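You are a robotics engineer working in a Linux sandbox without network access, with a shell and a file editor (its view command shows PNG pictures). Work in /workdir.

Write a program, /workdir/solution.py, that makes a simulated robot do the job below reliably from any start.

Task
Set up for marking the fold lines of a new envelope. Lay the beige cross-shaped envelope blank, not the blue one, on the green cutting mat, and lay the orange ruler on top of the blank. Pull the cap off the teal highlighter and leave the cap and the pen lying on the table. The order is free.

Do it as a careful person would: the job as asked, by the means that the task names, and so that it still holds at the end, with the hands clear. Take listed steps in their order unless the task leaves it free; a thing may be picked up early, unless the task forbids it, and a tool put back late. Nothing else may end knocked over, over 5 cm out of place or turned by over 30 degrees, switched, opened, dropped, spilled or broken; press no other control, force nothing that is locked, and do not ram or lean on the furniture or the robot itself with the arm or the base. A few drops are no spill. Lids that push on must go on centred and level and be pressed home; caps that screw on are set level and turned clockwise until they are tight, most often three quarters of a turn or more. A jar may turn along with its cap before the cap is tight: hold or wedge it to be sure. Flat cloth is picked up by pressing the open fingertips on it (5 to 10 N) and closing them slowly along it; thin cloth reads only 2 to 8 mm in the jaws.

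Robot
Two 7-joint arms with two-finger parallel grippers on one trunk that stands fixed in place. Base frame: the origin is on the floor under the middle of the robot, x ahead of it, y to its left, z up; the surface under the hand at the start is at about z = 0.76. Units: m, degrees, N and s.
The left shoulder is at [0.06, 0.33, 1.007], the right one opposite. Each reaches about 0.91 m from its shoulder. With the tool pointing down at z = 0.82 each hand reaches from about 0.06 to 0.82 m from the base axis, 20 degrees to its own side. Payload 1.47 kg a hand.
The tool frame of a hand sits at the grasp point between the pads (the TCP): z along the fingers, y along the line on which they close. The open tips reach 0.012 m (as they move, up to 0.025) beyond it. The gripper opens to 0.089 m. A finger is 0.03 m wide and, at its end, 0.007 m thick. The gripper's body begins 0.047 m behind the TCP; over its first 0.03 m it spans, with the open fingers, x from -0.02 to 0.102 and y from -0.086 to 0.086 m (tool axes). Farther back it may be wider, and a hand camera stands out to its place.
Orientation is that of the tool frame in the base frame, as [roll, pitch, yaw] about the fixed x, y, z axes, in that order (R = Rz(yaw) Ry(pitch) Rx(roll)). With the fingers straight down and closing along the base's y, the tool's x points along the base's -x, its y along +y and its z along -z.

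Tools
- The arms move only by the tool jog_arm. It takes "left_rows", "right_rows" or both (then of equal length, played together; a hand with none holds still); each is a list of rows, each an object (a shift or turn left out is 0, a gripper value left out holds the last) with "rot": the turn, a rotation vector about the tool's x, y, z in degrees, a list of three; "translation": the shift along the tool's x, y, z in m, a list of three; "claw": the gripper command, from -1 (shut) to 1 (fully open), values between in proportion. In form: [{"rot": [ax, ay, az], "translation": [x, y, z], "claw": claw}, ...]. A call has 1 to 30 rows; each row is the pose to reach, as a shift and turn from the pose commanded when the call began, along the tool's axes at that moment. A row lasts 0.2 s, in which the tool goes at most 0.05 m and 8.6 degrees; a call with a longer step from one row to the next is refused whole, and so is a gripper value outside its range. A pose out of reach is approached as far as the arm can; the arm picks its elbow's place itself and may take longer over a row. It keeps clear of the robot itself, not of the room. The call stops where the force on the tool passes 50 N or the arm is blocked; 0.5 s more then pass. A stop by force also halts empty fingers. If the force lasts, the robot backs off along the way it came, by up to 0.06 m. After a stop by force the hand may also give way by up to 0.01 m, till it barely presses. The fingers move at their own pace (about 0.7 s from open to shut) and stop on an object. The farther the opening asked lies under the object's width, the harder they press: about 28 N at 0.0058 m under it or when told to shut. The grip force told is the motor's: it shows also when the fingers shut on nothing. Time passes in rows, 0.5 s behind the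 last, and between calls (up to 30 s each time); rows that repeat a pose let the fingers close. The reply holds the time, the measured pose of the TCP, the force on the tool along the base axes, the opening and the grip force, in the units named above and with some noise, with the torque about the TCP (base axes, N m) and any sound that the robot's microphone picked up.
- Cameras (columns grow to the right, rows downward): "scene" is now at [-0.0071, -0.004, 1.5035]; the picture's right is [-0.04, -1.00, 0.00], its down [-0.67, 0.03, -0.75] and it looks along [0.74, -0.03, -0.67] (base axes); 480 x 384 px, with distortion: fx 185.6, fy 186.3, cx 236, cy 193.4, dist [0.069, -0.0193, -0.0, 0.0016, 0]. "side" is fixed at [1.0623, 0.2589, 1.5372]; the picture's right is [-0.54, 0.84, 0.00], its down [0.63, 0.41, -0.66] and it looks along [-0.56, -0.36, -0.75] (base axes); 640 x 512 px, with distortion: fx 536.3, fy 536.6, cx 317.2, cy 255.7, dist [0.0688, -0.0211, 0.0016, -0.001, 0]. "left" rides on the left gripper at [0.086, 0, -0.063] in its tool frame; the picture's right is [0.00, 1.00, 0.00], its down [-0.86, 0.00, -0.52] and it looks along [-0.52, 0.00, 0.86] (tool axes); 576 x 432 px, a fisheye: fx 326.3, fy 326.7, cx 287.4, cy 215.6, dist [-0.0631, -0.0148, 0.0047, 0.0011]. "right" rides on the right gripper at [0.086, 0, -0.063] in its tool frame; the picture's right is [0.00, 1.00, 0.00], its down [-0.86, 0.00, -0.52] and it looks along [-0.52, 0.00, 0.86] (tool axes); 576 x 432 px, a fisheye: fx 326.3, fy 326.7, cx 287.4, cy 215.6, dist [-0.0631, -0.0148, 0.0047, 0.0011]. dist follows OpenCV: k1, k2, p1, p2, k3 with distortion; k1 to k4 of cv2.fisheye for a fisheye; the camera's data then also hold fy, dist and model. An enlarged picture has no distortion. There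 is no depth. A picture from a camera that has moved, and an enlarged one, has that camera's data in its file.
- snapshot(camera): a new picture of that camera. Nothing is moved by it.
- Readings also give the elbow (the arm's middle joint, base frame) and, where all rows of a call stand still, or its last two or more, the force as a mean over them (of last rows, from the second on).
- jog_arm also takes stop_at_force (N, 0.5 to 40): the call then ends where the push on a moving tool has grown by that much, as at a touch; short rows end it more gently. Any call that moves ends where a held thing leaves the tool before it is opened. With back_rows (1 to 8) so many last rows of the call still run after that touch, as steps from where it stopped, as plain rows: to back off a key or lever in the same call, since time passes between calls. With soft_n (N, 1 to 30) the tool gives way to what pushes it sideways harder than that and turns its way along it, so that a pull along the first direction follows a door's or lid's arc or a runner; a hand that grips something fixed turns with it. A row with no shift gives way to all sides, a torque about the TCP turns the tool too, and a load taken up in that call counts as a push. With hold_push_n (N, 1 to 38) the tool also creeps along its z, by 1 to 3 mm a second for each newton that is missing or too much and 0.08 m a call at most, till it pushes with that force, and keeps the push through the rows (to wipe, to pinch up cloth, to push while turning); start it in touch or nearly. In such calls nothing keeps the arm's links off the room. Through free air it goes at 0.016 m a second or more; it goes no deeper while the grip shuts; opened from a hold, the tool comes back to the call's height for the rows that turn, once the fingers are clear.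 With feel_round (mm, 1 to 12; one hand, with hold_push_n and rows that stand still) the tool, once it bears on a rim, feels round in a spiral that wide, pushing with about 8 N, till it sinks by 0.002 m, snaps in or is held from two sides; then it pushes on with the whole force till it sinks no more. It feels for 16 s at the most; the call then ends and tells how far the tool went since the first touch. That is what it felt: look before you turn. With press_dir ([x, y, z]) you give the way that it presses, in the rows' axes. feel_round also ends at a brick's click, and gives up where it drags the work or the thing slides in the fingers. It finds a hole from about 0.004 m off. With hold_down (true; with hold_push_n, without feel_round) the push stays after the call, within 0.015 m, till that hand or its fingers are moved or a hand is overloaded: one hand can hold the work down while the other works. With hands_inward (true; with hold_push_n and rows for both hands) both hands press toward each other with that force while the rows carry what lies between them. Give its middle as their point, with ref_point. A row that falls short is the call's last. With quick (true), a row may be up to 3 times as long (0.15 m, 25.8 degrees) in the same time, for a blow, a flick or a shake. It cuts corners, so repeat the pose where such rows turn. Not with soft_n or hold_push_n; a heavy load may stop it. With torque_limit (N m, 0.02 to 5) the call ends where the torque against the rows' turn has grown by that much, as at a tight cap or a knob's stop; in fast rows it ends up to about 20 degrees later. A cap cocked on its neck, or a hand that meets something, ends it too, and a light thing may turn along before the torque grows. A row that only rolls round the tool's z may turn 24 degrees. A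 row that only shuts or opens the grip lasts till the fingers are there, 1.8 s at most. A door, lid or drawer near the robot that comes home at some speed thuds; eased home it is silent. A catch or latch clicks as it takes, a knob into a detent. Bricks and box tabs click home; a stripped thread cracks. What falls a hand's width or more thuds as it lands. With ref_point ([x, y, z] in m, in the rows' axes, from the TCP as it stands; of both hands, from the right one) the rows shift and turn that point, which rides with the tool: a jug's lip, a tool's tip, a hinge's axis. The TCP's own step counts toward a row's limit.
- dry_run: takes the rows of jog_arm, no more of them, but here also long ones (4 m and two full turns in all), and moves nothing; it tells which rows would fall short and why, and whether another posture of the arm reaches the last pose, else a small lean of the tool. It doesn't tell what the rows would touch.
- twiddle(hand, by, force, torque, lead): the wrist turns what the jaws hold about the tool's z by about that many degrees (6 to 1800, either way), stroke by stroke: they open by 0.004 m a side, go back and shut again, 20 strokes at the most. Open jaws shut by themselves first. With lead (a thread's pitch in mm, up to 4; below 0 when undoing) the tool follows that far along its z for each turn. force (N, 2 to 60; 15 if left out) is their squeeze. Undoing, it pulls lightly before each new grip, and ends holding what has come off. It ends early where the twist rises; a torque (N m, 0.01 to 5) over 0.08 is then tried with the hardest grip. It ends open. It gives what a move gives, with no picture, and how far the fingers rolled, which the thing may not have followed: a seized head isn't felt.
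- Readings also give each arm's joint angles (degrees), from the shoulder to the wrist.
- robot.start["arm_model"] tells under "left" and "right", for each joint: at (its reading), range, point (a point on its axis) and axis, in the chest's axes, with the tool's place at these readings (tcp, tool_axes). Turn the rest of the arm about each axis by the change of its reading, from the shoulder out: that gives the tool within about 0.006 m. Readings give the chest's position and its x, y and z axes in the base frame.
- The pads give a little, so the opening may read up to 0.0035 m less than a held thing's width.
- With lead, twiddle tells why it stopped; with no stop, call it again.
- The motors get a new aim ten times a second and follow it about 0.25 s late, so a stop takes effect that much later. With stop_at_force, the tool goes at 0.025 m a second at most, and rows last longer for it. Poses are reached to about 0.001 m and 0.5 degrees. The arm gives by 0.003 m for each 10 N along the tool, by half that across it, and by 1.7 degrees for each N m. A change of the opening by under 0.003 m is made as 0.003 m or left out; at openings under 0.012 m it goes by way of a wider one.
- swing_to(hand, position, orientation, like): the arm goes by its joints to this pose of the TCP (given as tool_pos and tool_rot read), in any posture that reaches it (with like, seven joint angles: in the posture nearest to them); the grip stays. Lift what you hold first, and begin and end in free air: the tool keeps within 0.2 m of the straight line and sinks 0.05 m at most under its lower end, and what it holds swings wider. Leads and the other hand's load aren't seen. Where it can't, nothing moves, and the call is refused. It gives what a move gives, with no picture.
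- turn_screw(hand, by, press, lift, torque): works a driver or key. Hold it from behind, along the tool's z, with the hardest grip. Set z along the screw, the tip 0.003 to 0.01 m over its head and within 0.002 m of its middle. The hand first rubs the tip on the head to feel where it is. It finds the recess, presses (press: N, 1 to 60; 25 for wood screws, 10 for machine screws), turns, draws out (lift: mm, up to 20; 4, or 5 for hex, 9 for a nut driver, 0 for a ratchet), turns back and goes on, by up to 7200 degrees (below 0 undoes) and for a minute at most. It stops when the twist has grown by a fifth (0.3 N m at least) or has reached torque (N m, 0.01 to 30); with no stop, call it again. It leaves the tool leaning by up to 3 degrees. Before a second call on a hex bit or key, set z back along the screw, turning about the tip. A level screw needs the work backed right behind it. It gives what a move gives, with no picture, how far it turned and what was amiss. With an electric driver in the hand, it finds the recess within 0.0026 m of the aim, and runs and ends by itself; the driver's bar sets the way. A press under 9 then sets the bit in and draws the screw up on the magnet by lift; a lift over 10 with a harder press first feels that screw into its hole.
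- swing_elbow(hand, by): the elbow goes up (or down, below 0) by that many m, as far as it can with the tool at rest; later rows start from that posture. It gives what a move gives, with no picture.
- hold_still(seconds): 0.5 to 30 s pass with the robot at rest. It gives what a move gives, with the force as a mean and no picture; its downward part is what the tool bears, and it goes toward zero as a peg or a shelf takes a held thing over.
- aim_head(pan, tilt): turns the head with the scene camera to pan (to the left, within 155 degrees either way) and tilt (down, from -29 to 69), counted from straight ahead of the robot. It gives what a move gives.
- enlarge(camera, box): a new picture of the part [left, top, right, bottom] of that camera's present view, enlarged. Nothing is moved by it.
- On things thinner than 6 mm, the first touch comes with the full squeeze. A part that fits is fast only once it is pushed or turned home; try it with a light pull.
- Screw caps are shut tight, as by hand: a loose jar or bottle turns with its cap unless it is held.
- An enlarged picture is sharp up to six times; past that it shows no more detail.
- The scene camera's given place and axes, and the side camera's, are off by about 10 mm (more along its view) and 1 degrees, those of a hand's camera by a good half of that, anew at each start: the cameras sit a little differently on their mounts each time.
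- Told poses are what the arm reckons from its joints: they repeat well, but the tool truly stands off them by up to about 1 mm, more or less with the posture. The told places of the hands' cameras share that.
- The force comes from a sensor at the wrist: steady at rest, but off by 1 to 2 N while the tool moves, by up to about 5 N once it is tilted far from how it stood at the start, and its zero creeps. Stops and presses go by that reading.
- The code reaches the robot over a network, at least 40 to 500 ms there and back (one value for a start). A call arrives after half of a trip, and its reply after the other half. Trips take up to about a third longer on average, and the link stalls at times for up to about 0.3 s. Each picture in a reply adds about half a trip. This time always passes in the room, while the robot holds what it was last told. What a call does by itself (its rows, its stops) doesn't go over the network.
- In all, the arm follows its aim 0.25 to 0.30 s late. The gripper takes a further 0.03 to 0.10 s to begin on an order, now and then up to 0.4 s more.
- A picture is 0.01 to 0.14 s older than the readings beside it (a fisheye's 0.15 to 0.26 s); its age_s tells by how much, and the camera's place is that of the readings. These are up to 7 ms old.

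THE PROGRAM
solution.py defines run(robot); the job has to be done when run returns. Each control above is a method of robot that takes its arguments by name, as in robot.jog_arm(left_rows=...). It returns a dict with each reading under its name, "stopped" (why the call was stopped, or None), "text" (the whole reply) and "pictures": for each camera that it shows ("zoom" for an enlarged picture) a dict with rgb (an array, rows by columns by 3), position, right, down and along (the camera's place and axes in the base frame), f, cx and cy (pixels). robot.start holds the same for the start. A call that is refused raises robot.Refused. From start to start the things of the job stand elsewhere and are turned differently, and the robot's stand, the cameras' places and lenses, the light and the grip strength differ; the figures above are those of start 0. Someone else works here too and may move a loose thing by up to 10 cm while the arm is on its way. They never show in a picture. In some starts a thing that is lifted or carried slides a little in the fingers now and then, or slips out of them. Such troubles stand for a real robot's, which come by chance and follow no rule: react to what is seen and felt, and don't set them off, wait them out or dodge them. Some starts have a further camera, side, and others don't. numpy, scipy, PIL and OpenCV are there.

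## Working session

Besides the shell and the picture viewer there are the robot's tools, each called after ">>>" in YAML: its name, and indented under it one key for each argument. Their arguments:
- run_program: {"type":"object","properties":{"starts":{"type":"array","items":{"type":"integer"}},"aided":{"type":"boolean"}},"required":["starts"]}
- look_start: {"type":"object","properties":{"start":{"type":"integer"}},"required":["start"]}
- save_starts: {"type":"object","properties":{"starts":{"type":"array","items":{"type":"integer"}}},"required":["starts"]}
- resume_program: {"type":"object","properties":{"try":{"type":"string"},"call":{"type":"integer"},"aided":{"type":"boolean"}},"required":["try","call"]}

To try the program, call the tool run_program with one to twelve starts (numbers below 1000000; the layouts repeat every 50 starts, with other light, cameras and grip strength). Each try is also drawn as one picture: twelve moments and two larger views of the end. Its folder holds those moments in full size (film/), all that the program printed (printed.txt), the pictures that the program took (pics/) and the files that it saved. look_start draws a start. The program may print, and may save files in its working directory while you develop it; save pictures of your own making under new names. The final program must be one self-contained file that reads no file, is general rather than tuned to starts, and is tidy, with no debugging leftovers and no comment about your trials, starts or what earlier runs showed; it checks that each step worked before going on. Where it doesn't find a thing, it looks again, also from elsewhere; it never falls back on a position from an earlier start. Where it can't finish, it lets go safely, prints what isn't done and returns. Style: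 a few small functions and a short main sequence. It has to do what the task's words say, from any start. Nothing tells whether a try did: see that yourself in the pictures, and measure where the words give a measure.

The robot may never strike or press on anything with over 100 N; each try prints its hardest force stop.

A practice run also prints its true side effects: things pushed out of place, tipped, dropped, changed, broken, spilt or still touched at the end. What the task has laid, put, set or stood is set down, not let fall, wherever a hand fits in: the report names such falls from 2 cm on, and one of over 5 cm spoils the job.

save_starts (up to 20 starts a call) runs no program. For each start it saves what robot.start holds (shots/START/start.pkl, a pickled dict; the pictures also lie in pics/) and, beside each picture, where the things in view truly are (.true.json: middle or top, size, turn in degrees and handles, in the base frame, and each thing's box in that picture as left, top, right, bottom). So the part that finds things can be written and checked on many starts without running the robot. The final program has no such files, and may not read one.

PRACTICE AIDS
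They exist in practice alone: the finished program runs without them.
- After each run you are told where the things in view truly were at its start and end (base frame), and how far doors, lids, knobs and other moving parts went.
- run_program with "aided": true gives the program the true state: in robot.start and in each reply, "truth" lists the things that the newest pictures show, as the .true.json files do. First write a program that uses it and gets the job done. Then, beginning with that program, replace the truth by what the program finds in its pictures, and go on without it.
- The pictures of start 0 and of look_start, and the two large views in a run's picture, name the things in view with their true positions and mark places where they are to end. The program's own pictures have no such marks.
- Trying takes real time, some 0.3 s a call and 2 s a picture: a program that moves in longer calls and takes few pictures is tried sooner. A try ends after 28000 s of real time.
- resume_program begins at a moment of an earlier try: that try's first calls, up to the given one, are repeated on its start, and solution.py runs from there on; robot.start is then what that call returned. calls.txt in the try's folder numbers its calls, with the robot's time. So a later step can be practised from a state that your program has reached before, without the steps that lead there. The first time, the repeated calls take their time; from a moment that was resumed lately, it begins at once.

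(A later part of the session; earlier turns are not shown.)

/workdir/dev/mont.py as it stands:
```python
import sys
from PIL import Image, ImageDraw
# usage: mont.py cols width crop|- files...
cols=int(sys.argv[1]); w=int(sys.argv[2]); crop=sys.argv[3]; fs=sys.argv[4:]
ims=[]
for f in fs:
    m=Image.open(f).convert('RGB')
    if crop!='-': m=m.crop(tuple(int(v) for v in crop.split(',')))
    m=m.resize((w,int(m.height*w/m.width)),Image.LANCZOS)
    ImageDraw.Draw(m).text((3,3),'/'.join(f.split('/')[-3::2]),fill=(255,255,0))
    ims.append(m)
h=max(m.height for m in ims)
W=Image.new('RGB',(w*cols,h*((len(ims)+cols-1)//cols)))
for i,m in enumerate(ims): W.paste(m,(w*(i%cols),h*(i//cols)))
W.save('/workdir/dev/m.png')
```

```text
start 220: the program ran to its end; ended at 241 s after 138 calls; force stops 0; side effects: none; picture: runs/043_start220/film.png
truly, at the start (base frame, m): envelope blank middle [0.454, 0.367, 0.761], its own corners [[0.324, 0.438, 0.76], [0.307, 0.354, 0.76], [0.592, 0.3, 0.765], [0.607, 0.372, 0.765]], 100% lying open; green mat top [0.45, 0.101, 0.762], turned 0.0 degrees; ruler middle [0.812, -0.062, 0.761], turned -159.0 degrees; highlighter middle [0.42, -0.13, 0.768], turned -89.0 degrees; highlighter cap middle [0.419, -0.083, 0.769], turned 91.0 degrees; cutting mat middle [0.45, 0.1, 0.761], turned 0.0 degrees; long thin paper wedge middle [0.697, 0.269, 0.76], its own corners [[0.653, 0.292, 0.76], [0.649, 0.279, 0.76], [0.744, 0.251, 0.76], [0.743, 0.255, 0.76]], 100% lying open; glue nozzle middle [0.733, -0.24, 0.935], turned to 0.0 degrees (shut 0.0, open 180.0); long wide paper wedge middle [0.71, 0.276, 0.76], its own corners [[0.666, 0.308, 0.761], [0.653, 0.294, 0.76], [0.76, 0.251, 0.761], [0.666, 0.308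, 0.761]], 100% lying open; paper strip middle [0.731, 0.284, 0.76], its own corners [[0.703, 0.284, 0.76], [0.703, 0.284, 0.76], [0.754, 0.284, 0.76], [0.738, 0.291, 0.76]], 100% lying open; paper strip middle [0.736, 0.316, 0.76], its own corners [[0.716, 0.333, 0.76], [0.743, 0.292, 0.76], [0.758, 0.301, 0.76], [0.727, 0.339, 0.76]], 100% lying open; glue bottle middle [0.733, -0.24, 0.842], turned -90.0 degrees; finished envelope middle [0.618, -0.341, 0.761], its own corners [[0.505, -0.306, 0.76], [0.511, -0.392, 0.76], [0.595, -0.38, 0.761], [0.589, -0.306, 0.761]], 52% lying open; right table drawer middle [0.437, -0.27, 0.664], slid to 0.0 (shut 0.0, open 0.31); short paper wedge middle [0.772, 0.285, 0.76], its own corners [[0.754, 0.298, 0.76], [0.742, 0.287, 0.761], [0.796, 0.277, 0.761], [0.754, 0.298, 0.76]], 100% lying open; paper strip middle [0.779, 0.255, 0.76], its own corners [[0.762, 0.261, 0.76], [0.76, 0.251, 0.76], [0.796, 0.252, 0.76], [0.796, 0.257, 0.76]], 100% lying open
truly, at the end (base frame, m): envelope blank middle [0.444, 0.098, 0.763], its own corners [[0.301, 0.137, 0.763], [0.303, 0.051, 0.763], [0.593, 0.065, 0.763], [0.591, 0.139, 0.763]], 100% lying open; green mat top [0.45, 0.098, 0.762], turned 0.0 degrees; ruler middle [0.454, 0.098, 0.764], turned -179.0 degrees; highlighter middle [0.418, -0.21, 0.768], turned -91.0 degrees; left table drawer middle [0.437, 0.47, 0.664], slid to 0.0 (shut 0.0, open 0.31); invitation card middle [0.62, -0.49, 0.76], its own corners [[0.573, -0.436, 0.76], [0.563, -0.533, 0.76], [0.667, -0.544, 0.76], [0.677, -0.447, 0.76]], 100% lying open; finished envelope middle [0.618, -0.341, 0.761], its own corners [[0.505, -0.306, 0.76], [0.511, -0.392, 0.76], [0.595, -0.38, 0.761], [0.589, -0.306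, 0.761]], 52% lying open; blank paper label middle [0.63, -0.6, 0.76], its own corners [[0.597, -0.612, 0.76], [0.657, -0.622, 0.76], [0.663, -0.588, 0.76], [0.603, -0.578, 0.76]], 100% lying open; letter middle [0.66, 0.6, 0.76], its own corners [[0.551, 0.643, 0.76], [0.56, 0.539, 0.76], [0.769, 0.557, 0.76], [0.76, 0.661, 0.76]], 100% lying open; right table drawer middle [0.437, -0.27, 0.664], slid to 0.0 (shut 0.0, open 0.31)
truly, parts that move: glue nozzle turns from 0 (shut) to 180 (open) degrees: 0 at the start, 0 to 0 on the way, 0 at the end; right table drawer slides from 0 (shut) to 310 (open) mm: 0 at the start, 0 to 0 on the way, 0 at the end; left table drawer slides from 0 (shut) to 310 (open) mm: 0 at the start, 0 to 0 on the way, 0 at the end; ink pad lid turns from 0 (shut) to 125 (open) degrees: -0 at the start, -0 to -0 on the way, -0 at the end
Setback while laying the blank on the mat: the blank caught on the edge of the mat
Setback while laying the ruler on the blank: the ruler has moved
All done.

start 221: the program ran to its end; ended at 140 s after 80 calls; force stops 0; side effects: none; picture: runs/043_start221/film.png
truly, at the start (base frame, m): envelope blank middle [0.454, 0.267, 0.761], its own corners [[0.325, 0.338, 0.76], [0.307, 0.254, 0.76], [0.592, 0.2, 0.765], [0.607, 0.272, 0.765]], 100% lying open; green mat top [0.45, 0.001, 0.762], turned 0.0 degrees; ruler middle [0.776, -0.203, 0.761], turned 13.0 degrees; highlighter middle [0.42, -0.23, 0.768], turned -89.0 degrees; cutting mat middle [0.45, 0.0, 0.761], turned 0.0 degrees; highlighter cap middle [0.419, -0.183, 0.769], turned 91.0 degrees; glue nozzle middle [0.733, -0.34, 0.935], turned to 0.0 degrees (shut 0.0, open 180.0); finished envelope middle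 [0.617, -0.441, 0.761], its own corners [[0.505, -0.406, 0.76], [0.511, -0.492, 0.76], [0.594, -0.48, 0.761], [0.589, -0.406, 0.761]], 52% lying open; glue bottle middle [0.733, -0.34, 0.842], turned -90.0 degrees; right table drawer middle [0.437, -0.37, 0.664], slid to 0.0 (shut 0.0, open 0.31); long thin paper wedge middle [0.697, 0.169, 0.76], its own corners [[0.653, 0.192, 0.76], [0.649, 0.179, 0.76], [0.744, 0.151, 0.76], [0.743, 0.155, 0.76]], 100% lying open; long wide paper wedge middle [0.71, 0.176, 0.76], its own corners [[0.666, 0.208, 0.761], [0.653, 0.194, 0.76], [0.76, 0.151, 0.761], [0.666, 0.208, 0.761]], 100% lying open; paper strip middle [0.731, 0.184, 0.76], its own corners [[0.703, 0.184, 0.76], [0.703, 0.184, 0.76], [0.754, 0.184, 0.76], [0.738, 0.191, 0.76]], 100% lying open; paper strip middle [0.736, 0.216, 0.76], its own corners [[0.716, 0.233, 0.76], [0.743, 0.192, 0.76], [0.758, 0.201, 0.76], [0.727, 0.239, 0.76]], 100% lying open; invitation card middle [0.62, -0.59, 0.76], its own corners [[0.573, -0.536, 0.76], [0.563, -0.633, 0.76], [0.666, -0.644, 0.76], [0.677, -0.547, 0.76]], 100% lying open; short paper wedge middle [0.772, 0.185, 0.76], its own corners [[0.754, 0.198, 0.76], [0.742, 0.187, 0.761], [0.796, 0.177, 0.761], [0.754, 0.198, 0.76]], 100% lying open
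truly, at the end (base frame, m): envelope blank middle [0.443, -0.004, 0.763], its own corners [[0.303, 0.043, 0.763], [0.3, -0.043, 0.763], [0.591, -0.044, 0.763], [0.593, 0.029, 0.763]], 100% lying open; green mat top [0.45, 0.0, 0.762], turned 0.0 degrees; ruler middle [0.452, -0.008, 0.764], turned -2.0 degrees; highlighter middle [0.415, -0.31, 0.768], turned -91.0 degrees; finished envelope middle [0.617, -0.441, 0.761], its own corners [[0.505, -0.406, 0.76], [0.511, -0.492, 0.76], [0.594, -0.48, 0.761], [0.589, -0.406, 0.761]], 52% lying open; left table drawer middle [0.437, 0.37, 0.664], slid to 0.0 (shut 0.0, open 0.31); right table drawer middle [0.437, -0.37, 0.664], slid to 0.0 (shut 0.0, open 0.31); invitation card middle [0.62, -0.59, 0.76], its own corners [[0.573, -0.536, 0.76], [0.563, -0.633, 0.76], [0.666, -0.644, 0.76], [0.677, -0.547, 0.76]], 100% lying open; letter middle [0.66, 0.5, 0.76], its own corners [[0.551, 0.543, 0.76], [0.56, 0.438, 0.76], [0.769, 0.457, 0.76], [0.76, 0.561, 0.76]], 100% lying open; highlighter cap middle [0.416, -0.183, 0.769], turned 89.0 degrees; glue nozzle middle [0.733, -0.34, 0.935], turned to 0.0 degrees (shut 0.0, open 180.0); blank paper label middle [0.63, -0.7, 0.76], its own corners [[0.597, -0.712, 0.76], [0.656, -0.723, 0.76], [0.662, -0.688, 0.76], [0.603, -0.678, 0.76]], 100% lying open; glue bottle middle [0.733, -0.34, 0.842], turned -90.0 degrees
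truly, parts that move: glue nozzle turns from 0 (shut) to 180 (open) degrees: 0 at the start, 0 to 0 on the way, 0 at the end; right table drawer slides from 0 (shut) to 310 (open) mm: 0 at the start, 0 to 0 on the way, 0 at the end; left table drawer slides from 0 (shut) to 310 (open) mm: 0 at the start, 0 to 0 on the way, 0 at the end; ink pad lid turns from 0 (shut) to 125 (open) degrees: -0 at the start, -0 to -0 on the way, -0 at the end
All done.

start 222: the program ran to its end; ended at 226 s after 137 calls; force stops 0; side effects: none; picture: runs/043_start222/film.png
truly, at the start (base frame, m): envelope blank middle [0.454, 0.317, 0.761], its own corners [[0.325, 0.388, 0.76], [0.307, 0.304, 0.76], [0.592, 0.25, 0.765], [0.607, 0.322, 0.765]], 100% lying open; green mat top [0.45, 0.051, 0.762], turned 0.0 degrees; ruler middle [0.715, -0.077, 0.761], turned 72.0 degrees; highlighter middle [0.42, -0.18, 0.768], turned -89.0 degrees; glue nozzle middle [0.733, -0.29, 0.935], turned to 0.0 degrees (shut 0.0, open 180.0); highlighter cap middle [0.419, -0.133, 0.769], turned 91.0 degrees; glue bottle middle [0.733, -0.29, 0.842], turned -90.0 degrees; finished envelope middle [0.617, -0.391, 0.761], its own corners [[0.505, -0.356, 0.76], [0.511, -0.442, 0.76], [0.594, -0.43, 0.761], [0.589, -0.356, 0.761]], 52% lying open; cutting mat middle [0.45, 0.05, 0.761], turned 0.0 degrees; long thin paper wedge middle [0.697, 0.219, 0.76], its own corners [[0.653, 0.242, 0.76], [0.649, 0.229, 0.76], [0.744, 0.201, 0.76], [0.743, 0.205, 0.76]], 100% lying open; long wide paper wedge middle [0.71, 0.226, 0.76], its own corners [[0.666, 0.258, 0.761], [0.653, 0.244, 0.76], [0.76, 0.201, 0.761], [0.666, 0.258, 0.761]], 100% lying open; paper scrap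 middle [0.729, 0.242, 0.76], its own corners [[0.722, 0.246, 0.76], [0.714, 0.237, 0.76], [0.74, 0.243, 0.76], [0.74, 0.243, 0.76]], 100% lying open; right table drawer middle [0.437, -0.32, 0.664], slid to 0.0 (shut 0.0, open 0.31); paper strip middle [0.731, 0.234, 0.76], its own corners [[0.703, 0.234, 0.76], [0.703, 0.234, 0.76], [0.754, 0.234, 0.76], [0.738, 0.241, 0.76]], 100% lying open; paper strip middle [0.736, 0.266, 0.76], its own corners [[0.716, 0.283, 0.76], [0.743, 0.242, 0.76], [0.758, 0.251, 0.76], [0.727, 0.289, 0.76]], 100% lying open; paper scrap middle [0.758, 0.222, 0.76], its own corners [[0.747, 0.224, 0.76], [0.753, 0.216, 0.76], [0.753, 0.216, 0.76], [0.766, 0.224, 0.76]], 100% lying open
truly, at the end (base frame, m): envelope blank middle [0.444, 0.05, 0.763], its own corners [[0.302, 0.093, 0.763], [0.302, 0.007, 0.763], [0.592, 0.014, 0.763], [0.592, 0.087, 0.763]], 100% lying open; green mat top [0.45, 0.05, 0.762], turned 0.0 degrees; ruler middle [0.452, 0.056, 0.764], turned -2.0 degrees; highlighter middle [0.424, -0.261, 0.768], turned -87.0 degrees; left table drawer middle [0.437, 0.42, 0.664], slid to 0.0 (shut 0.0, open 0.31); invitation card middle [0.62, -0.54, 0.76], its own corners [[0.573, -0.486, 0.76], [0.563, -0.583, 0.76], [0.666, -0.594, 0.76], [0.677, -0.497, 0.76]], 100% lying open; finished envelope middle [0.617, -0.391, 0.761], its own corners [[0.505, -0.356, 0.76], [0.511, -0.442, 0.76], [0.594, -0.43, 0.761], [0.589, -0.356, 0.761]], 52% lying open; right table drawer middle [0.437, -0.32, 0.664], slid to 0.0 (shut 0.0, open 0.31); letter middle [0.66, 0.55, 0.76], its own corners [[0.551, 0.593, 0.76], [0.56, 0.488, 0.76], [0.769, 0.507, 0.76], [0.76, 0.611, 0.76]], 100% lying open; blank paper label middle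 [0.63, -0.65, 0.76], its own corners [[0.597, -0.662, 0.76], [0.656, -0.673, 0.76], [0.662, -0.638, 0.76], [0.603, -0.628, 0.76]], 100% lying open; glue nozzle middle [0.733, -0.29, 0.935], turned to 0.0 degrees (shut 0.0, open 180.0); highlighter cap middle [0.418, -0.134, 0.769], turned 95.0 degrees
truly, parts that move: glue nozzle turns from 0 (shut) to 180 (open) degrees: 0 at the start, 0 to 0 on the way, 0 at the end; right table drawer slides from 0 (shut) to 310 (open) mm: 0 at the start, 0 to 0 on the way, 0 at the end; left table drawer slides from 0 (shut) to 310 (open) mm: 0 at the start, 0 to 0 on the way, 0 at the end; ink pad lid turns from 0 (shut) to 125 (open) degrees: -0 at the start, -0 to -0 on the way, -0 at the end
Setback while laying the ruler on the blank: the ruler has moved
All done.
```

```bash
cd /workdir; python dev/mont.py 4 400 90,50,440,350 runs/043_start217/pics/*_zoom.png; cp dev/m.png dev/m2.png;  python dev/mont.py 4 400 20,50,370,350 $(ls runs/043_start214/pics/*_zoom.png | head -4) $(ls runs/043_start220/pics/*_zoom.png | head -4)
```

```text
(no output)
```

View /workdir/dev/m2.png

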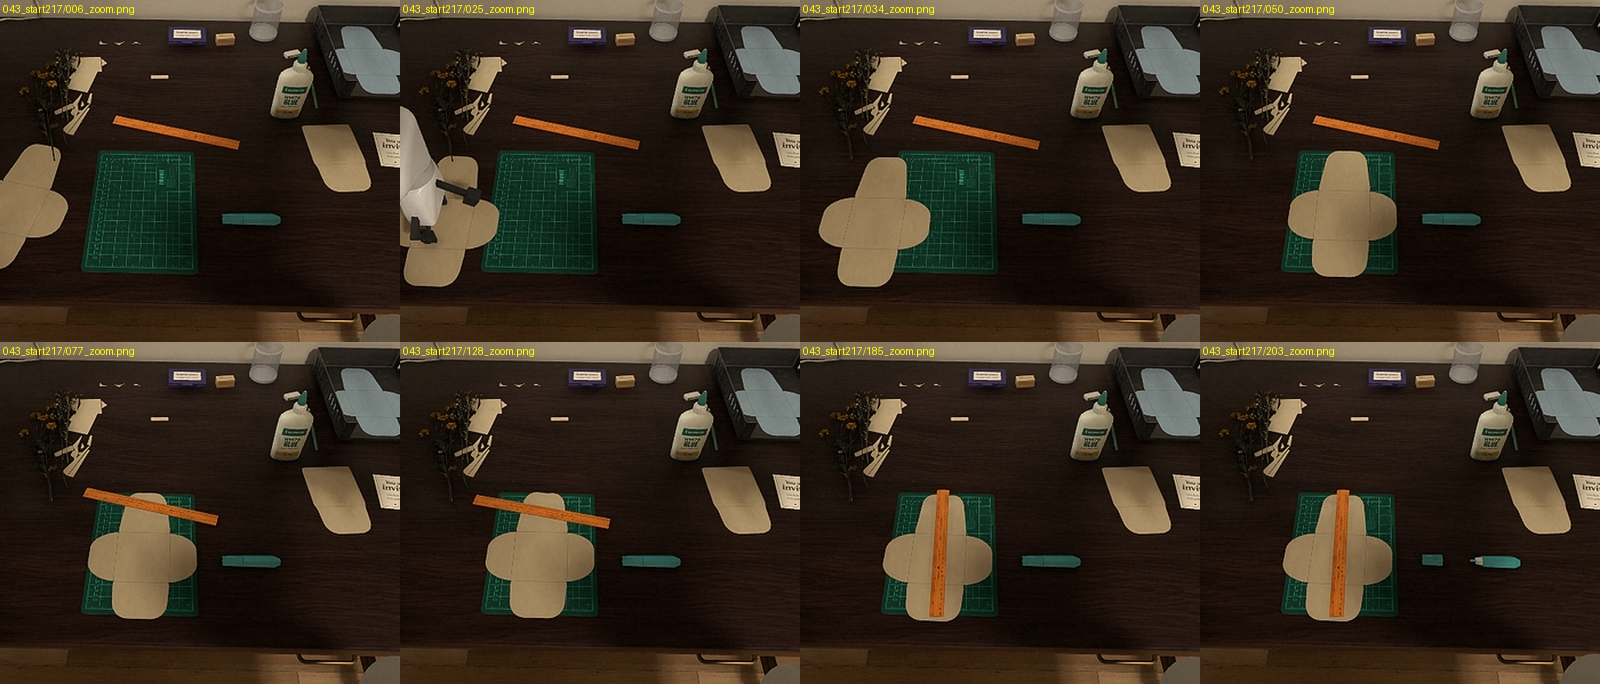

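View /workdir/dev/m.png

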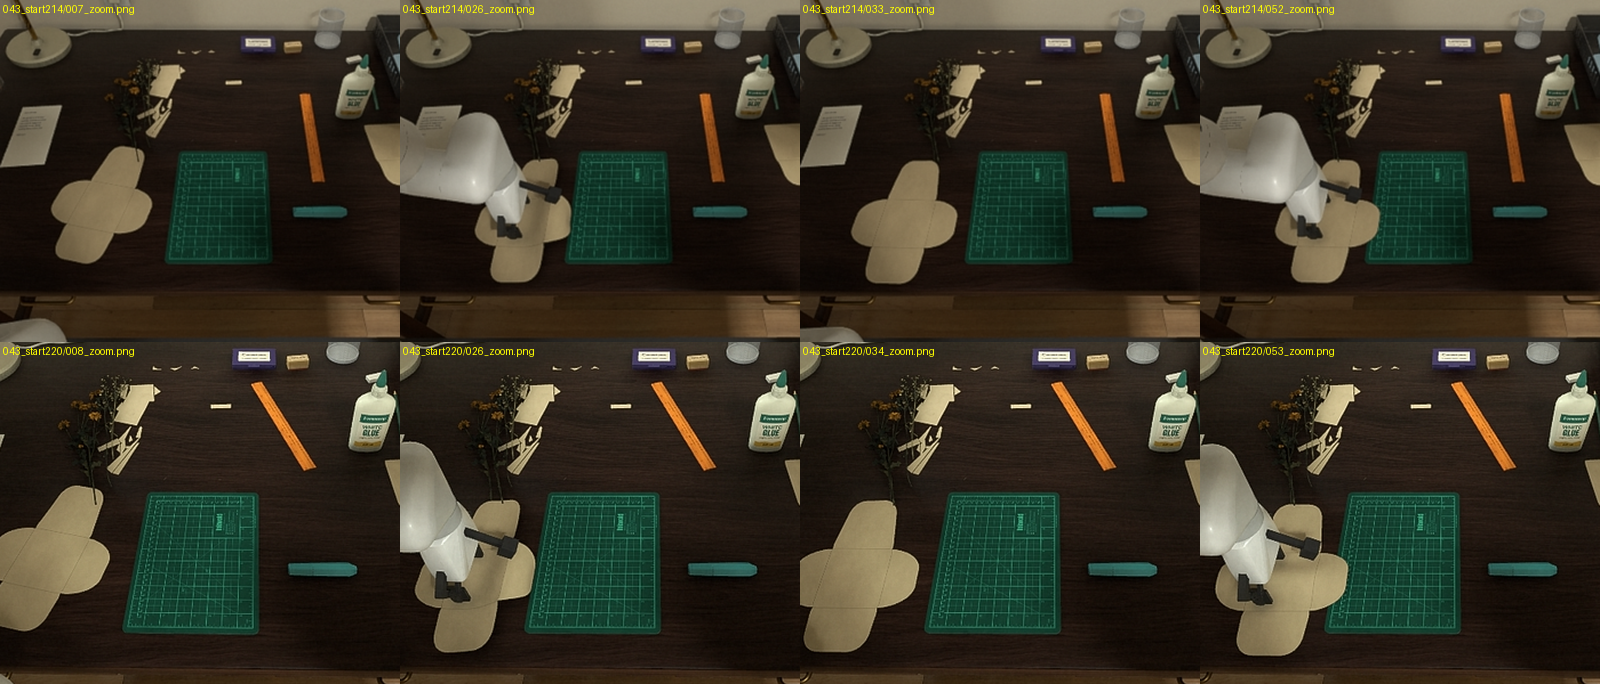

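>>> run_program:
  starts: [223,224,225,226,227,228,229,230,231,232,233,234]

```text
start 223: the program ran to its end; ended at 168 s after 102 calls; force stops 0; side effects: none; picture: runs/044_start223/film.png
truly, at the start (base frame, m): envelope blank middle [0.454, 0.267, 0.761], its own corners [[0.325, 0.338, 0.76], [0.307, 0.254, 0.76], [0.592, 0.2, 0.765], [0.607, 0.272, 0.765]], 100% lying open; green mat top [0.45, 0.001, 0.762], turned 0.0 degrees; ruler middle [0.848, -0.112, 0.761], turned -15.0 degrees; highlighter middle [0.42, -0.23, 0.768], turned -89.0 degrees; highlighter cap middle [0.419, -0.183, 0.769], turned 91.0 degrees; cutting mat middle [0.45, 0.0, 0.761], turned 0.0 degrees; glue nozzle middle [0.733, -0.34, 0.935], turned to 0.0 degrees (shut 0.0, open 180.0); glue bottle middle [0.733, -0.34, 0.842], turned -90.0 degrees; finished envelope middle [0.617, -0.441, 0.761], its own corners [[0.505, -0.406, 0.76], [0.511, -0.492, 0.76], [0.594, -0.48, 0.761], [0.589, -0.406, 0.761]], 52% lying open; right table drawer middle [0.437, -0.37, 0.664], slid to 0.0 (shut 0.0, open 0.31); long thin paper wedge middle [0.697, 0.169, 0.76], its own corners [[0.653, 0.192, 0.76], [0.649, 0.179, 0.76], [0.744, 0.151, 0.76], [0.743, 0.155, 0.76]], 100% lying open; long wide paper wedge middle [0.71, 0.176, 0.76], its own corners [[0.666, 0.208, 0.761], [0.653, 0.194, 0.76], [0.76, 0.151, 0.761], [0.666, 0.208, 0.761]], 100% lying open; paper scrap middle [0.731, 0.172, 0.76], its own corners [[0.725, 0.176, 0.76], [0.725, 0.176, 0.76], [0.733, 0.167, 0.76], [0.733, 0.178, 0.76]], 100% lying open; paper scrap middle [0.729, 0.192, 0.76], its own corners [[0.722, 0.196, 0.76], [0.714, 0.187, 0.76], [0.74, 0.193, 0.76], [0.74, 0.193, 0.76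]], 100% lying open; paper strip middle [0.731, 0.184, 0.76], its own corners [[0.703, 0.184, 0.76], [0.703, 0.184, 0.76], [0.754, 0.184, 0.76], [0.738, 0.191, 0.76]], 100% lying open; paper strip middle [0.736, 0.216, 0.76], its own corners [[0.716, 0.233, 0.76], [0.743, 0.192, 0.76], [0.758, 0.201, 0.76], [0.727, 0.239, 0.76]], 100% lying open
truly, at the end (base frame, m): envelope blank middle [0.446, 0.005, 0.763], its own corners [[0.305, 0.05, 0.763], [0.304, -0.036, 0.763], [0.594, -0.035, 0.763], [0.595, 0.039, 0.763]], 100% lying open; green mat top [0.45, 0.001, 0.762], turned 0.0 degrees; ruler middle [0.452, -0.001, 0.764], turned 0.0 degrees; highlighter middle [0.422, -0.311, 0.768], turned -90.0 degrees; finished envelope middle [0.617, -0.441, 0.761], its own corners [[0.505, -0.406, 0.76], [0.511, -0.492, 0.76], [0.594, -0.48, 0.761], [0.589, -0.406, 0.761]], 52% lying open; right table drawer middle [0.437, -0.37, 0.664], slid to 0.0 (shut 0.0, open 0.31); left table drawer middle [0.437, 0.37, 0.664], slid to 0.0 (shut 0.0, open 0.31); invitation card middle [0.62, -0.59, 0.76], its own corners [[0.573, -0.536, 0.76], [0.563, -0.633, 0.76], [0.666, -0.644, 0.76], [0.677, -0.547, 0.76]], 100% lying open; highlighter cap middle [0.419, -0.183, 0.769], turned 91.0 degrees; letter middle [0.66, 0.5, 0.76], its own corners [[0.551, 0.543, 0.76], [0.56, 0.438, 0.76], [0.769, 0.457, 0.76], [0.76, 0.561, 0.76]], 100% lying open; glue nozzle middle [0.733, -0.34, 0.935], turned to 0.0 degrees (shut 0.0, open 180.0); blank paper label middle [0.63, -0.7, 0.76], its own corners [[0.597, -0.712, 0.76], [0.656, -0.723, 0.76], [0.662, -0.688, 0.76], [0.603, -0.678, 0.76]], 100% lying open; glue bottle middle [0.733, -0.34, 0.842], turned -90.0 degrees
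truly, parts that move: glue nozzle turns from 0 (shut) to 180 (open) degrees: 0 at the start, 0 to 0 on the way, 0 at the end; right table drawer slides from 0 (shut) to 310 (open) mm: 0 at the start, 0 to 0 on the way, 0 at the end; left table drawer slides from 0 (shut) to 310 (open) mm: 0 at the start, 0 to 0 on the way, 0 at the end; ink pad lid turns from 0 (shut) to 125 (open) degrees: -0 at the start, -0 to -0 on the way, -0 at the end
Setback while laying the ruler on the blank: stopped in row 4 (right hand): the held thing left the tool; the commanded pose is now the measured one
All done.

start 224: the program ran to its end; ended at 338 s after 206 calls; force stops 0; side effects: none; picture: runs/044_start224/film.png
truly, at the start (base frame, m): envelope blank middle [0.454, 0.267, 0.761], its own corners [[0.325, 0.338, 0.76], [0.307, 0.254, 0.76], [0.592, 0.2, 0.765], [0.607, 0.272, 0.765]], 100% lying open; green mat top [0.45, 0.001, 0.762], turned 0.0 degrees; ruler middle [0.755, -0.266, 0.761], turned -180.0 degrees; highlighter middle [0.42, -0.23, 0.768], turned -89.0 degrees; cutting mat middle [0.45, 0.0, 0.761], turned 0.0 degrees; glue nozzle middle [0.733, -0.34, 0.935], turned to 0.0 degrees (shut 0.0, open 180.0); finished envelope middle [0.617, -0.441, 0.761], its own corners [[0.505, -0.406, 0.76], [0.511, -0.492, 0.76], [0.594, -0.48, 0.761], [0.589, -0.406, 0.761]], 52% lying open; highlighter cap middle [0.419, -0.183, 0.769], turned 91.0 degrees; long thin paper wedge middle [0.697, 0.169, 0.76], its own corners [[0.653, 0.192, 0.76], [0.649, 0.179, 0.76], [0.744, 0.151, 0.76], [0.743, 0.155, 0.76]], 100% lying open; glue bottle middle [0.733, -0.34, 0.842], turned -90.0 degrees; long wide paper wedge middle [0.71, 0.176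, 0.76], its own corners [[0.666, 0.208, 0.761], [0.653, 0.194, 0.76], [0.76, 0.151, 0.761], [0.666, 0.208, 0.761]], 100% lying open; right table drawer middle [0.437, -0.37, 0.664], slid to 0.0 (shut 0.0, open 0.31); paper scrap middle [0.731, 0.172, 0.76], its own corners [[0.725, 0.176, 0.76], [0.725, 0.176, 0.76], [0.733, 0.167, 0.76], [0.733, 0.178, 0.76]], 100% lying open; paper scrap middle [0.729, 0.192, 0.76], its own corners [[0.722, 0.196, 0.76], [0.714, 0.187, 0.76], [0.74, 0.193, 0.76], [0.74, 0.193, 0.76]], 100% lying open; paper strip middle [0.731, 0.184, 0.76], its own corners [[0.703, 0.184, 0.76], [0.703, 0.184, 0.76], [0.754, 0.184, 0.76], [0.738, 0.191, 0.76]], 100% lying open; paper strip middle [0.736, 0.216, 0.76], its own corners [[0.716, 0.233, 0.76], [0.743, 0.192, 0.76], [0.758, 0.201, 0.76], [0.727, 0.239, 0.76]], 100% lying open
truly, at the end (base frame, m): envelope blank middle [0.446, -0.007, 0.763], its own corners [[0.303, 0.032, 0.763], [0.305, -0.054, 0.763], [0.595, -0.039, 0.763], [0.593, 0.034, 0.763]], 100% lying open; green mat top [0.453, -0.005, 0.762], turned 0.0 degrees; ruler middle [0.455, -0.003, 0.764], turned -179.0 degrees; highlighter middle [0.425, -0.311, 0.768], turned -90.0 degrees; finished envelope middle [0.617, -0.441, 0.761], its own corners [[0.505, -0.406, 0.76], [0.511, -0.492, 0.76], [0.594, -0.48, 0.761], [0.589, -0.406, 0.761]], 52% lying open; left table drawer middle [0.437, 0.37, 0.664], slid to 0.0 (shut 0.0, open 0.31); right table drawer middle [0.437, -0.37, 0.664], slid to 0.0 (shut 0.0, open 0.31); invitation card middle [0.62, -0.59, 0.76], its own corners [[0.573, -0.536, 0.76], [0.563, -0.633, 0.76], [0.666, -0.644, 0.76], [0.677, -0.547, 0.76]], 100% lying open; letter middle [0.66, 0.5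, 0.76], its own corners [[0.551, 0.543, 0.76], [0.56, 0.438, 0.76], [0.769, 0.457, 0.76], [0.76, 0.561, 0.76]], 100% lying open; highlighter cap middle [0.425, -0.184, 0.769], turned 91.0 degrees; glue nozzle middle [0.733, -0.34, 0.935], turned to 0.0 degrees (shut 0.0, open 180.0); blank paper label middle [0.63, -0.7, 0.76], its own corners [[0.597, -0.712, 0.76], [0.656, -0.723, 0.76], [0.662, -0.688, 0.76], [0.603, -0.678, 0.76]], 100% lying open; glue bottle middle [0.733, -0.34, 0.842], turned -90.0 degrees
truly, parts that move: glue nozzle turns from 0 (shut) to 180 (open) degrees: 0 at the start, 0 to 0 on the way, 0 at the end; right table drawer slides from 0 (shut) to 310 (open) mm: 0 at the start, 0 to 0 on the way, 0 at the end; left table drawer slides from 0 (shut) to 310 (open) mm: 0 at the start, 0 to 0 on the way, 0 at the end; ink pad lid turns from 0 (shut) to 125 (open) degrees: -0 at the start, -0 to -0 on the way, -0 at the end
Setback while laying the ruler on the blank: the ruler has moved
Setback while laying the ruler on the blank: the blank is not under the hand
Setback while laying the blank on the mat: the blank caught on the edge of the mat
All done.

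start 225: the program ran to its end; ended at 167 s after 97 calls; force stops 0; side effects: none; picture: runs/044_start225/film.png
truly, at the start (base frame, m): envelope blank middle [0.454, 0.317, 0.761], its own corners [[0.325, 0.388, 0.76], [0.307, 0.304, 0.76], [0.592, 0.25, 0.765], [0.607, 0.322, 0.765]], 100% lying open; green mat top [0.45, 0.051, 0.762], turned 0.0 degrees; ruler middle [0.71, -0.055, 0.761], turned 88.0 degrees; highlighter middle [0.42, -0.18, 0.768], turned -89.0 degrees; highlighter cap middle [0.419, -0.133, 0.769], turned 91.0 degrees; cutting mat middle [0.45, 0.05, 0.761], turned 0.0 degrees; glue nozzle middle [0.733, -0.29, 0.935], turned to 0.0 degrees (shut 0.0, open 180.0); finished envelope middle [0.617, -0.391, 0.761], its own corners [[0.505, -0.356, 0.76], [0.511, -0.442, 0.76], [0.594, -0.43, 0.761], [0.589, -0.356, 0.761]], 52% lying open; glue bottle middle [0.733, -0.29, 0.842], turned -90.0 degrees; right table drawer middle [0.437, -0.32, 0.664], slid to 0.0 (shut 0.0, open 0.31); long thin paper wedge middle [0.697, 0.219, 0.76], its own corners [[0.653, 0.242, 0.76], [0.649, 0.229, 0.76], [0.744, 0.201, 0.76], [0.743, 0.205, 0.76]], 100% lying open; long wide paper wedge middle [0.71, 0.226, 0.76], its own corners [[0.666, 0.258, 0.761], [0.653, 0.244, 0.76], [0.76, 0.201, 0.761], [0.666, 0.258, 0.761]], 100% lying open; paper scrap middle [0.729, 0.242, 0.76], its own corners [[0.722, 0.246, 0.76], [0.714, 0.237, 0.76], [0.74, 0.243, 0.76], [0.74, 0.243, 0.76]], 100% lying open; paper strip middle [0.731, 0.234, 0.76], its own corners [[0.703, 0.234, 0.76], [0.703, 0.234, 0.76], [0.754, 0.234, 0.76], [0.738, 0.241, 0.76]], 100% lying open; paper strip middle [0.736, 0.266, 0.76], its own corners [[0.716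, 0.283, 0.76], [0.743, 0.242, 0.76], [0.758, 0.251, 0.76], [0.727, 0.289, 0.76]], 100% lying open; paper scrap middle [0.758, 0.222, 0.76], its own corners [[0.747, 0.224, 0.76], [0.753, 0.216, 0.76], [0.753, 0.216, 0.76], [0.766, 0.224, 0.76]], 100% lying open
truly, at the end (base frame, m): envelope blank middle [0.444, 0.046, 0.763], its own corners [[0.303, 0.092, 0.763], [0.301, 0.006, 0.763], [0.592, 0.006, 0.763], [0.593, 0.08, 0.763]], 100% lying open; green mat top [0.45, 0.051, 0.762], turned 0.0 degrees; ruler middle [0.456, 0.051, 0.764], turned -2.0 degrees; highlighter middle [0.425, -0.26, 0.768], turned -88.0 degrees; left table drawer middle [0.437, 0.42, 0.664], slid to 0.0 (shut 0.0, open 0.31); invitation card middle [0.62, -0.54, 0.76], its own corners [[0.573, -0.486, 0.76], [0.563, -0.583, 0.76], [0.666, -0.594, 0.76], [0.677, -0.497, 0.76]], 100% lying open; finished envelope middle [0.617, -0.391, 0.761], its own corners [[0.505, -0.356, 0.76], [0.511, -0.442, 0.76], [0.594, -0.43, 0.761], [0.589, -0.356, 0.761]], 52% lying open; right table drawer middle [0.437, -0.32, 0.664], slid to 0.0 (shut 0.0, open 0.31); letter middle [0.66, 0.55, 0.76], its own corners [[0.551, 0.593, 0.76], [0.56, 0.488, 0.76], [0.769, 0.507, 0.76], [0.76, 0.611, 0.76]], 100% lying open; blank paper label middle [0.63, -0.65, 0.76], its own corners [[0.597, -0.662, 0.76], [0.656, -0.673, 0.76], [0.662, -0.638, 0.76], [0.603, -0.628, 0.76]], 100% lying open; glue nozzle middle [0.733, -0.29, 0.935], turned to 0.0 degrees (shut 0.0, open 180.0); highlighter cap middle [0.422, -0.133, 0.769], turned 93.0 degrees
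truly, parts that move: glue nozzle turns from 0 (shut) to 180 (open) degrees: 0 at the start, 0 to 0 on the way, 0 at the end; right table drawer slides from 0 (shut) to 310 (open) mm: 0 at the start, 0 to 0 on the way, 0 at the end; left table drawer slides from 0 (shut) to 310 (open) mm: 0 at the start, 0 to 0 on the way, 0 at the end
Setback while laying the blank on the mat: stopped in row 5 (left hand): the held thing left the tool; the commanded pose is now the measured one
All done.

start 226: the program ran to its end; ended at 145 s after 88 calls; force stops 0; side effects: none; picture: runs/044_start226/film.png
truly, at the start (base frame, m): envelope blank middle [0.404, 0.317, 0.761], its own corners [[0.275, 0.388, 0.76], [0.257, 0.304, 0.76], [0.542, 0.25, 0.765], [0.557, 0.322, 0.765]], 100% lying open; green mat top [0.4, 0.051, 0.762], turned 0.0 degrees; ruler middle [0.787, -0.15, 0.761], turned 160.0 degrees; highlighter middle [0.37, -0.18, 0.768], turned -89.0 degrees; cutting mat middle [0.4, 0.05, 0.761], turned 0.0 degrees; highlighter cap middle [0.369, -0.133, 0.769], turned 91.0 degrees; glue nozzle middle [0.683, -0.29, 0.935], turned to 0.0 degrees (shut 0.0, open 180.0); long thin paper wedge middle [0.647, 0.219, 0.76], its own corners [[0.603, 0.242, 0.76], [0.599, 0.229, 0.76], [0.694, 0.201, 0.76], [0.693, 0.205, 0.76]], 100% lying open; long wide paper wedge middle [0.66, 0.226, 0.76], its own corners [[0.616, 0.258, 0.761], [0.603, 0.244, 0.76], [0.71, 0.201, 0.761], [0.616, 0.258, 0.761]], 100% lying open; paper scrap middle [0.681, 0.222, 0.76], its own corners [[0.675, 0.226, 0.76], [0.675, 0.226, 0.76], [0.683, 0.217, 0.76], [0.683, 0.228, 0.76]], 100% lying open; paper scrap middle [0.679, 0.242, 0.76], its own corners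 [[0.672, 0.246, 0.76], [0.664, 0.237, 0.76], [0.69, 0.243, 0.76], [0.69, 0.243, 0.76]], 100% lying open; paper strip middle [0.681, 0.234, 0.76], its own corners [[0.653, 0.234, 0.76], [0.653, 0.234, 0.76], [0.704, 0.234, 0.76], [0.688, 0.241, 0.76]], 100% lying open; glue bottle middle [0.683, -0.29, 0.842], turned -90.0 degrees; finished envelope middle [0.567, -0.391, 0.761], its own corners [[0.455, -0.356, 0.76], [0.461, -0.442, 0.76], [0.544, -0.43, 0.761], [0.539, -0.356, 0.761]], 52% lying open; paper strip middle [0.686, 0.266, 0.76], its own corners [[0.666, 0.283, 0.76], [0.693, 0.242, 0.76], [0.708, 0.251, 0.76], [0.677, 0.289, 0.76]], 100% lying open; paper scrap middle [0.708, 0.222, 0.76], its own corners [[0.697, 0.224, 0.76], [0.703, 0.216, 0.76], [0.703, 0.216, 0.76], [0.716, 0.224, 0.76]], 100% lying open
truly, at the end (base frame, m): envelope blank middle [0.395, 0.053, 0.763], its own corners [[0.252, 0.092, 0.763], [0.255, 0.006, 0.763], [0.545, 0.021, 0.763], [0.543, 0.095, 0.763]], 100% lying open; green mat top [0.4, 0.051, 0.762], turned 0.0 degrees; ruler middle [0.402, 0.054, 0.764], turned -178.0 degrees; highlighter middle [0.37, -0.26, 0.768], turned -89.0 degrees; invitation card middle [0.57, -0.54, 0.76], its own corners [[0.523, -0.486, 0.76], [0.513, -0.583, 0.76], [0.616, -0.594, 0.76], [0.627, -0.497, 0.76]], 100% lying open; finished envelope middle [0.567, -0.391, 0.761], its own corners [[0.455, -0.356, 0.76], [0.461, -0.442, 0.76], [0.544, -0.43, 0.761], [0.539, -0.356, 0.761]], 52% lying open; letter middle [0.61, 0.55, 0.76], its own corners [[0.501, 0.593, 0.76], [0.51, 0.488, 0.76], [0.719, 0.507, 0.76], [0.71, 0.611, 0.76]], 100% lying open; blank paper label middle [0.58, -0.65, 0.76], its own corners [[0.547, -0.662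, 0.76], [0.606, -0.673, 0.76], [0.612, -0.638, 0.76], [0.553, -0.628, 0.76]], 100% lying open; glue nozzle middle [0.683, -0.29, 0.935], turned to 0.0 degrees (shut 0.0, open 180.0); right table drawer middle [0.387, -0.32, 0.664], slid to 0.0 (shut 0.0, open 0.31); glue bottle middle [0.683, -0.29, 0.842], turned -90.0 degrees; highlighter cap middle [0.37, -0.133, 0.769], turned 91.0 degrees; long wide paper wedge middle [0.66, 0.226, 0.76], its own corners [[0.616, 0.258, 0.761], [0.603, 0.244, 0.76], [0.71, 0.201, 0.761], [0.616, 0.258, 0.761]], 100% lying open
truly, parts that move: glue nozzle turns from 0 (shut) to 180 (open) degrees: 0 at the start, 0 to 0 on the way, 0 at the end; left table drawer slides from 0 (shut) to 310 (open) mm: 0 at the start, 0 to 0 on the way, 0 at the end; right table drawer slides from 0 (shut) to 310 (open) mm: 0 at the start, 0 to 0 on the way, 0 at the end; ink pad lid turns from 0 (shut) to 125 (open) degrees: -0 at the start, -0 to -0 on the way, -0 at the end
All done.

start 227: the program ran to its end; ended at 189 s after 91 calls; force stops 0; side effects: none; picture: runs/044_start227/film.png
truly, at the start (base frame, m): envelope blank middle [0.504, 0.267, 0.761], its own corners [[0.375, 0.338, 0.76], [0.357, 0.254, 0.76], [0.642, 0.2, 0.765], [0.657, 0.272, 0.765]], 100% lying open; green mat top [0.5, 0.001, 0.762], turned 0.0 degrees; ruler middle [0.765, -0.005, 0.761], turned -47.0 degrees; highlighter middle [0.47, -0.23, 0.768], turned -89.0 degrees; highlighter cap middle [0.469, -0.183, 0.769], turned 91.0 degrees; cutting mat middle [0.5, 0.0, 0.761], turned 0.0 degrees; long thin paper wedge middle [0.747, 0.169, 0.76], its own corners [[0.703, 0.192, 0.76], [0.699, 0.179, 0.76], [0.794,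 0.151, 0.76], [0.793, 0.155, 0.76]], 100% lying open; long wide paper wedge middle [0.76, 0.176, 0.76], its own corners [[0.716, 0.208, 0.761], [0.703, 0.194, 0.76], [0.81, 0.151, 0.761], [0.716, 0.208, 0.761]], 100% lying open; glue nozzle middle [0.783, -0.34, 0.935], turned to 0.0 degrees (shut 0.0, open 180.0); left table drawer middle [0.487, 0.37, 0.664], slid to 0.0 (shut 0.0, open 0.31); paper scrap middle [0.779, 0.192, 0.76], its own corners [[0.772, 0.196, 0.76], [0.764, 0.187, 0.76], [0.79, 0.193, 0.76], [0.79, 0.193, 0.76]], 100% lying open; paper strip middle [0.781, 0.184, 0.76], its own corners [[0.753, 0.184, 0.76], [0.753, 0.184, 0.76], [0.804, 0.184, 0.76], [0.788, 0.191, 0.76]], 100% lying open; paper strip middle [0.786, 0.216, 0.76], its own corners [[0.766, 0.233, 0.76], [0.793, 0.192, 0.76], [0.808, 0.201, 0.76], [0.777, 0.239, 0.76]], 100% lying open; right table drawer middle [0.487, -0.37, 0.664], slid to 0.0 (shut 0.0, open 0.31); paper scrap middle [0.808, 0.172, 0.76], its own corners [[0.797, 0.174, 0.76], [0.803, 0.166, 0.76], [0.803, 0.166, 0.76], [0.816, 0.174, 0.76]], 100% lying open
truly, at the end (base frame, m): envelope blank middle [0.496, 0.001, 0.763], its own corners [[0.352, 0.04, 0.763], [0.355, -0.047, 0.763], [0.645, -0.03, 0.763], [0.643, 0.043, 0.763]], 100% lying open; green mat top [0.5, 0.0, 0.762], turned 0.0 degrees; ruler middle [0.516, 0.0, 0.764], turned 1.0 degrees; highlighter middle [0.471, -0.31, 0.768], turned -90.0 degrees; left table drawer middle [0.487, 0.37, 0.664], slid to 0.0 (shut 0.0, open 0.31); right table drawer middle [0.487, -0.37, 0.664], slid to 0.0 (shut 0.0, open 0.31); finished envelope middle [0.667, -0.441, 0.761], its own corners [[0.555, -0.406, 0.76], [0.561, -0.492, 0.76], [0.644,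 -0.48, 0.761], [0.639, -0.406, 0.761]], 52% lying open; highlighter cap middle [0.473, -0.183, 0.769], turned 91.0 degrees; invitation card middle [0.67, -0.59, 0.76], its own corners [[0.623, -0.536, 0.76], [0.613, -0.633, 0.76], [0.716, -0.644, 0.76], [0.727, -0.547, 0.76]], 100% lying open; letter middle [0.71, 0.5, 0.76], its own corners [[0.601, 0.543, 0.76], [0.61, 0.438, 0.76], [0.819, 0.457, 0.76], [0.81, 0.561, 0.76]], 100% lying open
truly, parts that move: glue nozzle turns from 0 (shut) to 180 (open) degrees: 0 at the start, 0 to 0 on the way, 0 at the end; left table drawer slides from 0 (shut) to 310 (open) mm: 0 at the start, 0 to 0 on the way, 0 at the end; right table drawer slides from 0 (shut) to 310 (open) mm: 0 at the start, 0 to 0 on the way, 0 at the end
Setback while laying the blank on the mat: the blank has moved
All done.

start 228: the program ran to its end; ended at 200 s after 127 calls; force stops 0; side effects: none; picture: runs/044_start228/film.png
truly, at the start (base frame, m): envelope blank middle [0.454, 0.267, 0.761], its own corners [[0.325, 0.338, 0.76], [0.307, 0.254, 0.76], [0.592, 0.2, 0.765], [0.607, 0.272, 0.765]], 100% lying open; green mat top [0.45, 0.001, 0.762], turned 0.0 degrees; ruler middle [0.636, -0.066, 0.761], turned -91.0 degrees; highlighter middle [0.42, -0.23, 0.768], turned -89.0 degrees; highlighter cap middle [0.419, -0.183, 0.769], turned 91.0 degrees; glue nozzle middle [0.733, -0.34, 0.935], turned to 0.0 degrees (shut 0.0, open 180.0); cutting mat middle [0.45, 0.0, 0.761], turned 0.0 degrees; finished envelope middle [0.617, -0.441, 0.761], its own corners [[0.505, -0.406, 0.76], [0.511, -0.492, 0.76], [0.594, -0.48, 0.761], [0.589, -0.406, 0.761]], 52% lying open; right table drawer middle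 [0.437, -0.37, 0.664], slid to 0.0 (shut 0.0, open 0.31); glue bottle middle [0.733, -0.34, 0.842], turned -90.0 degrees; long thin paper wedge middle [0.697, 0.169, 0.76], its own corners [[0.653, 0.192, 0.76], [0.649, 0.179, 0.76], [0.744, 0.151, 0.76], [0.743, 0.155, 0.76]], 100% lying open; long wide paper wedge middle [0.71, 0.176, 0.76], its own corners [[0.666, 0.208, 0.761], [0.653, 0.194, 0.76], [0.76, 0.151, 0.761], [0.666, 0.208, 0.761]], 100% lying open; paper scrap middle [0.729, 0.192, 0.76], its own corners [[0.722, 0.196, 0.76], [0.714, 0.187, 0.76], [0.74, 0.193, 0.76], [0.74, 0.193, 0.76]], 100% lying open; paper scrap middle [0.731, 0.172, 0.76], its own corners [[0.725, 0.176, 0.76], [0.725, 0.176, 0.76], [0.733, 0.167, 0.76], [0.733, 0.178, 0.76]], 100% lying open; paper strip middle [0.731, 0.184, 0.76], its own corners [[0.703, 0.184, 0.76], [0.703, 0.184, 0.76], [0.754, 0.184, 0.76], [0.738, 0.191, 0.76]], 100% lying open; paper strip middle [0.736, 0.216, 0.76], its own corners [[0.716, 0.233, 0.76], [0.743, 0.192, 0.76], [0.758, 0.201, 0.76], [0.727, 0.239, 0.76]], 100% lying open
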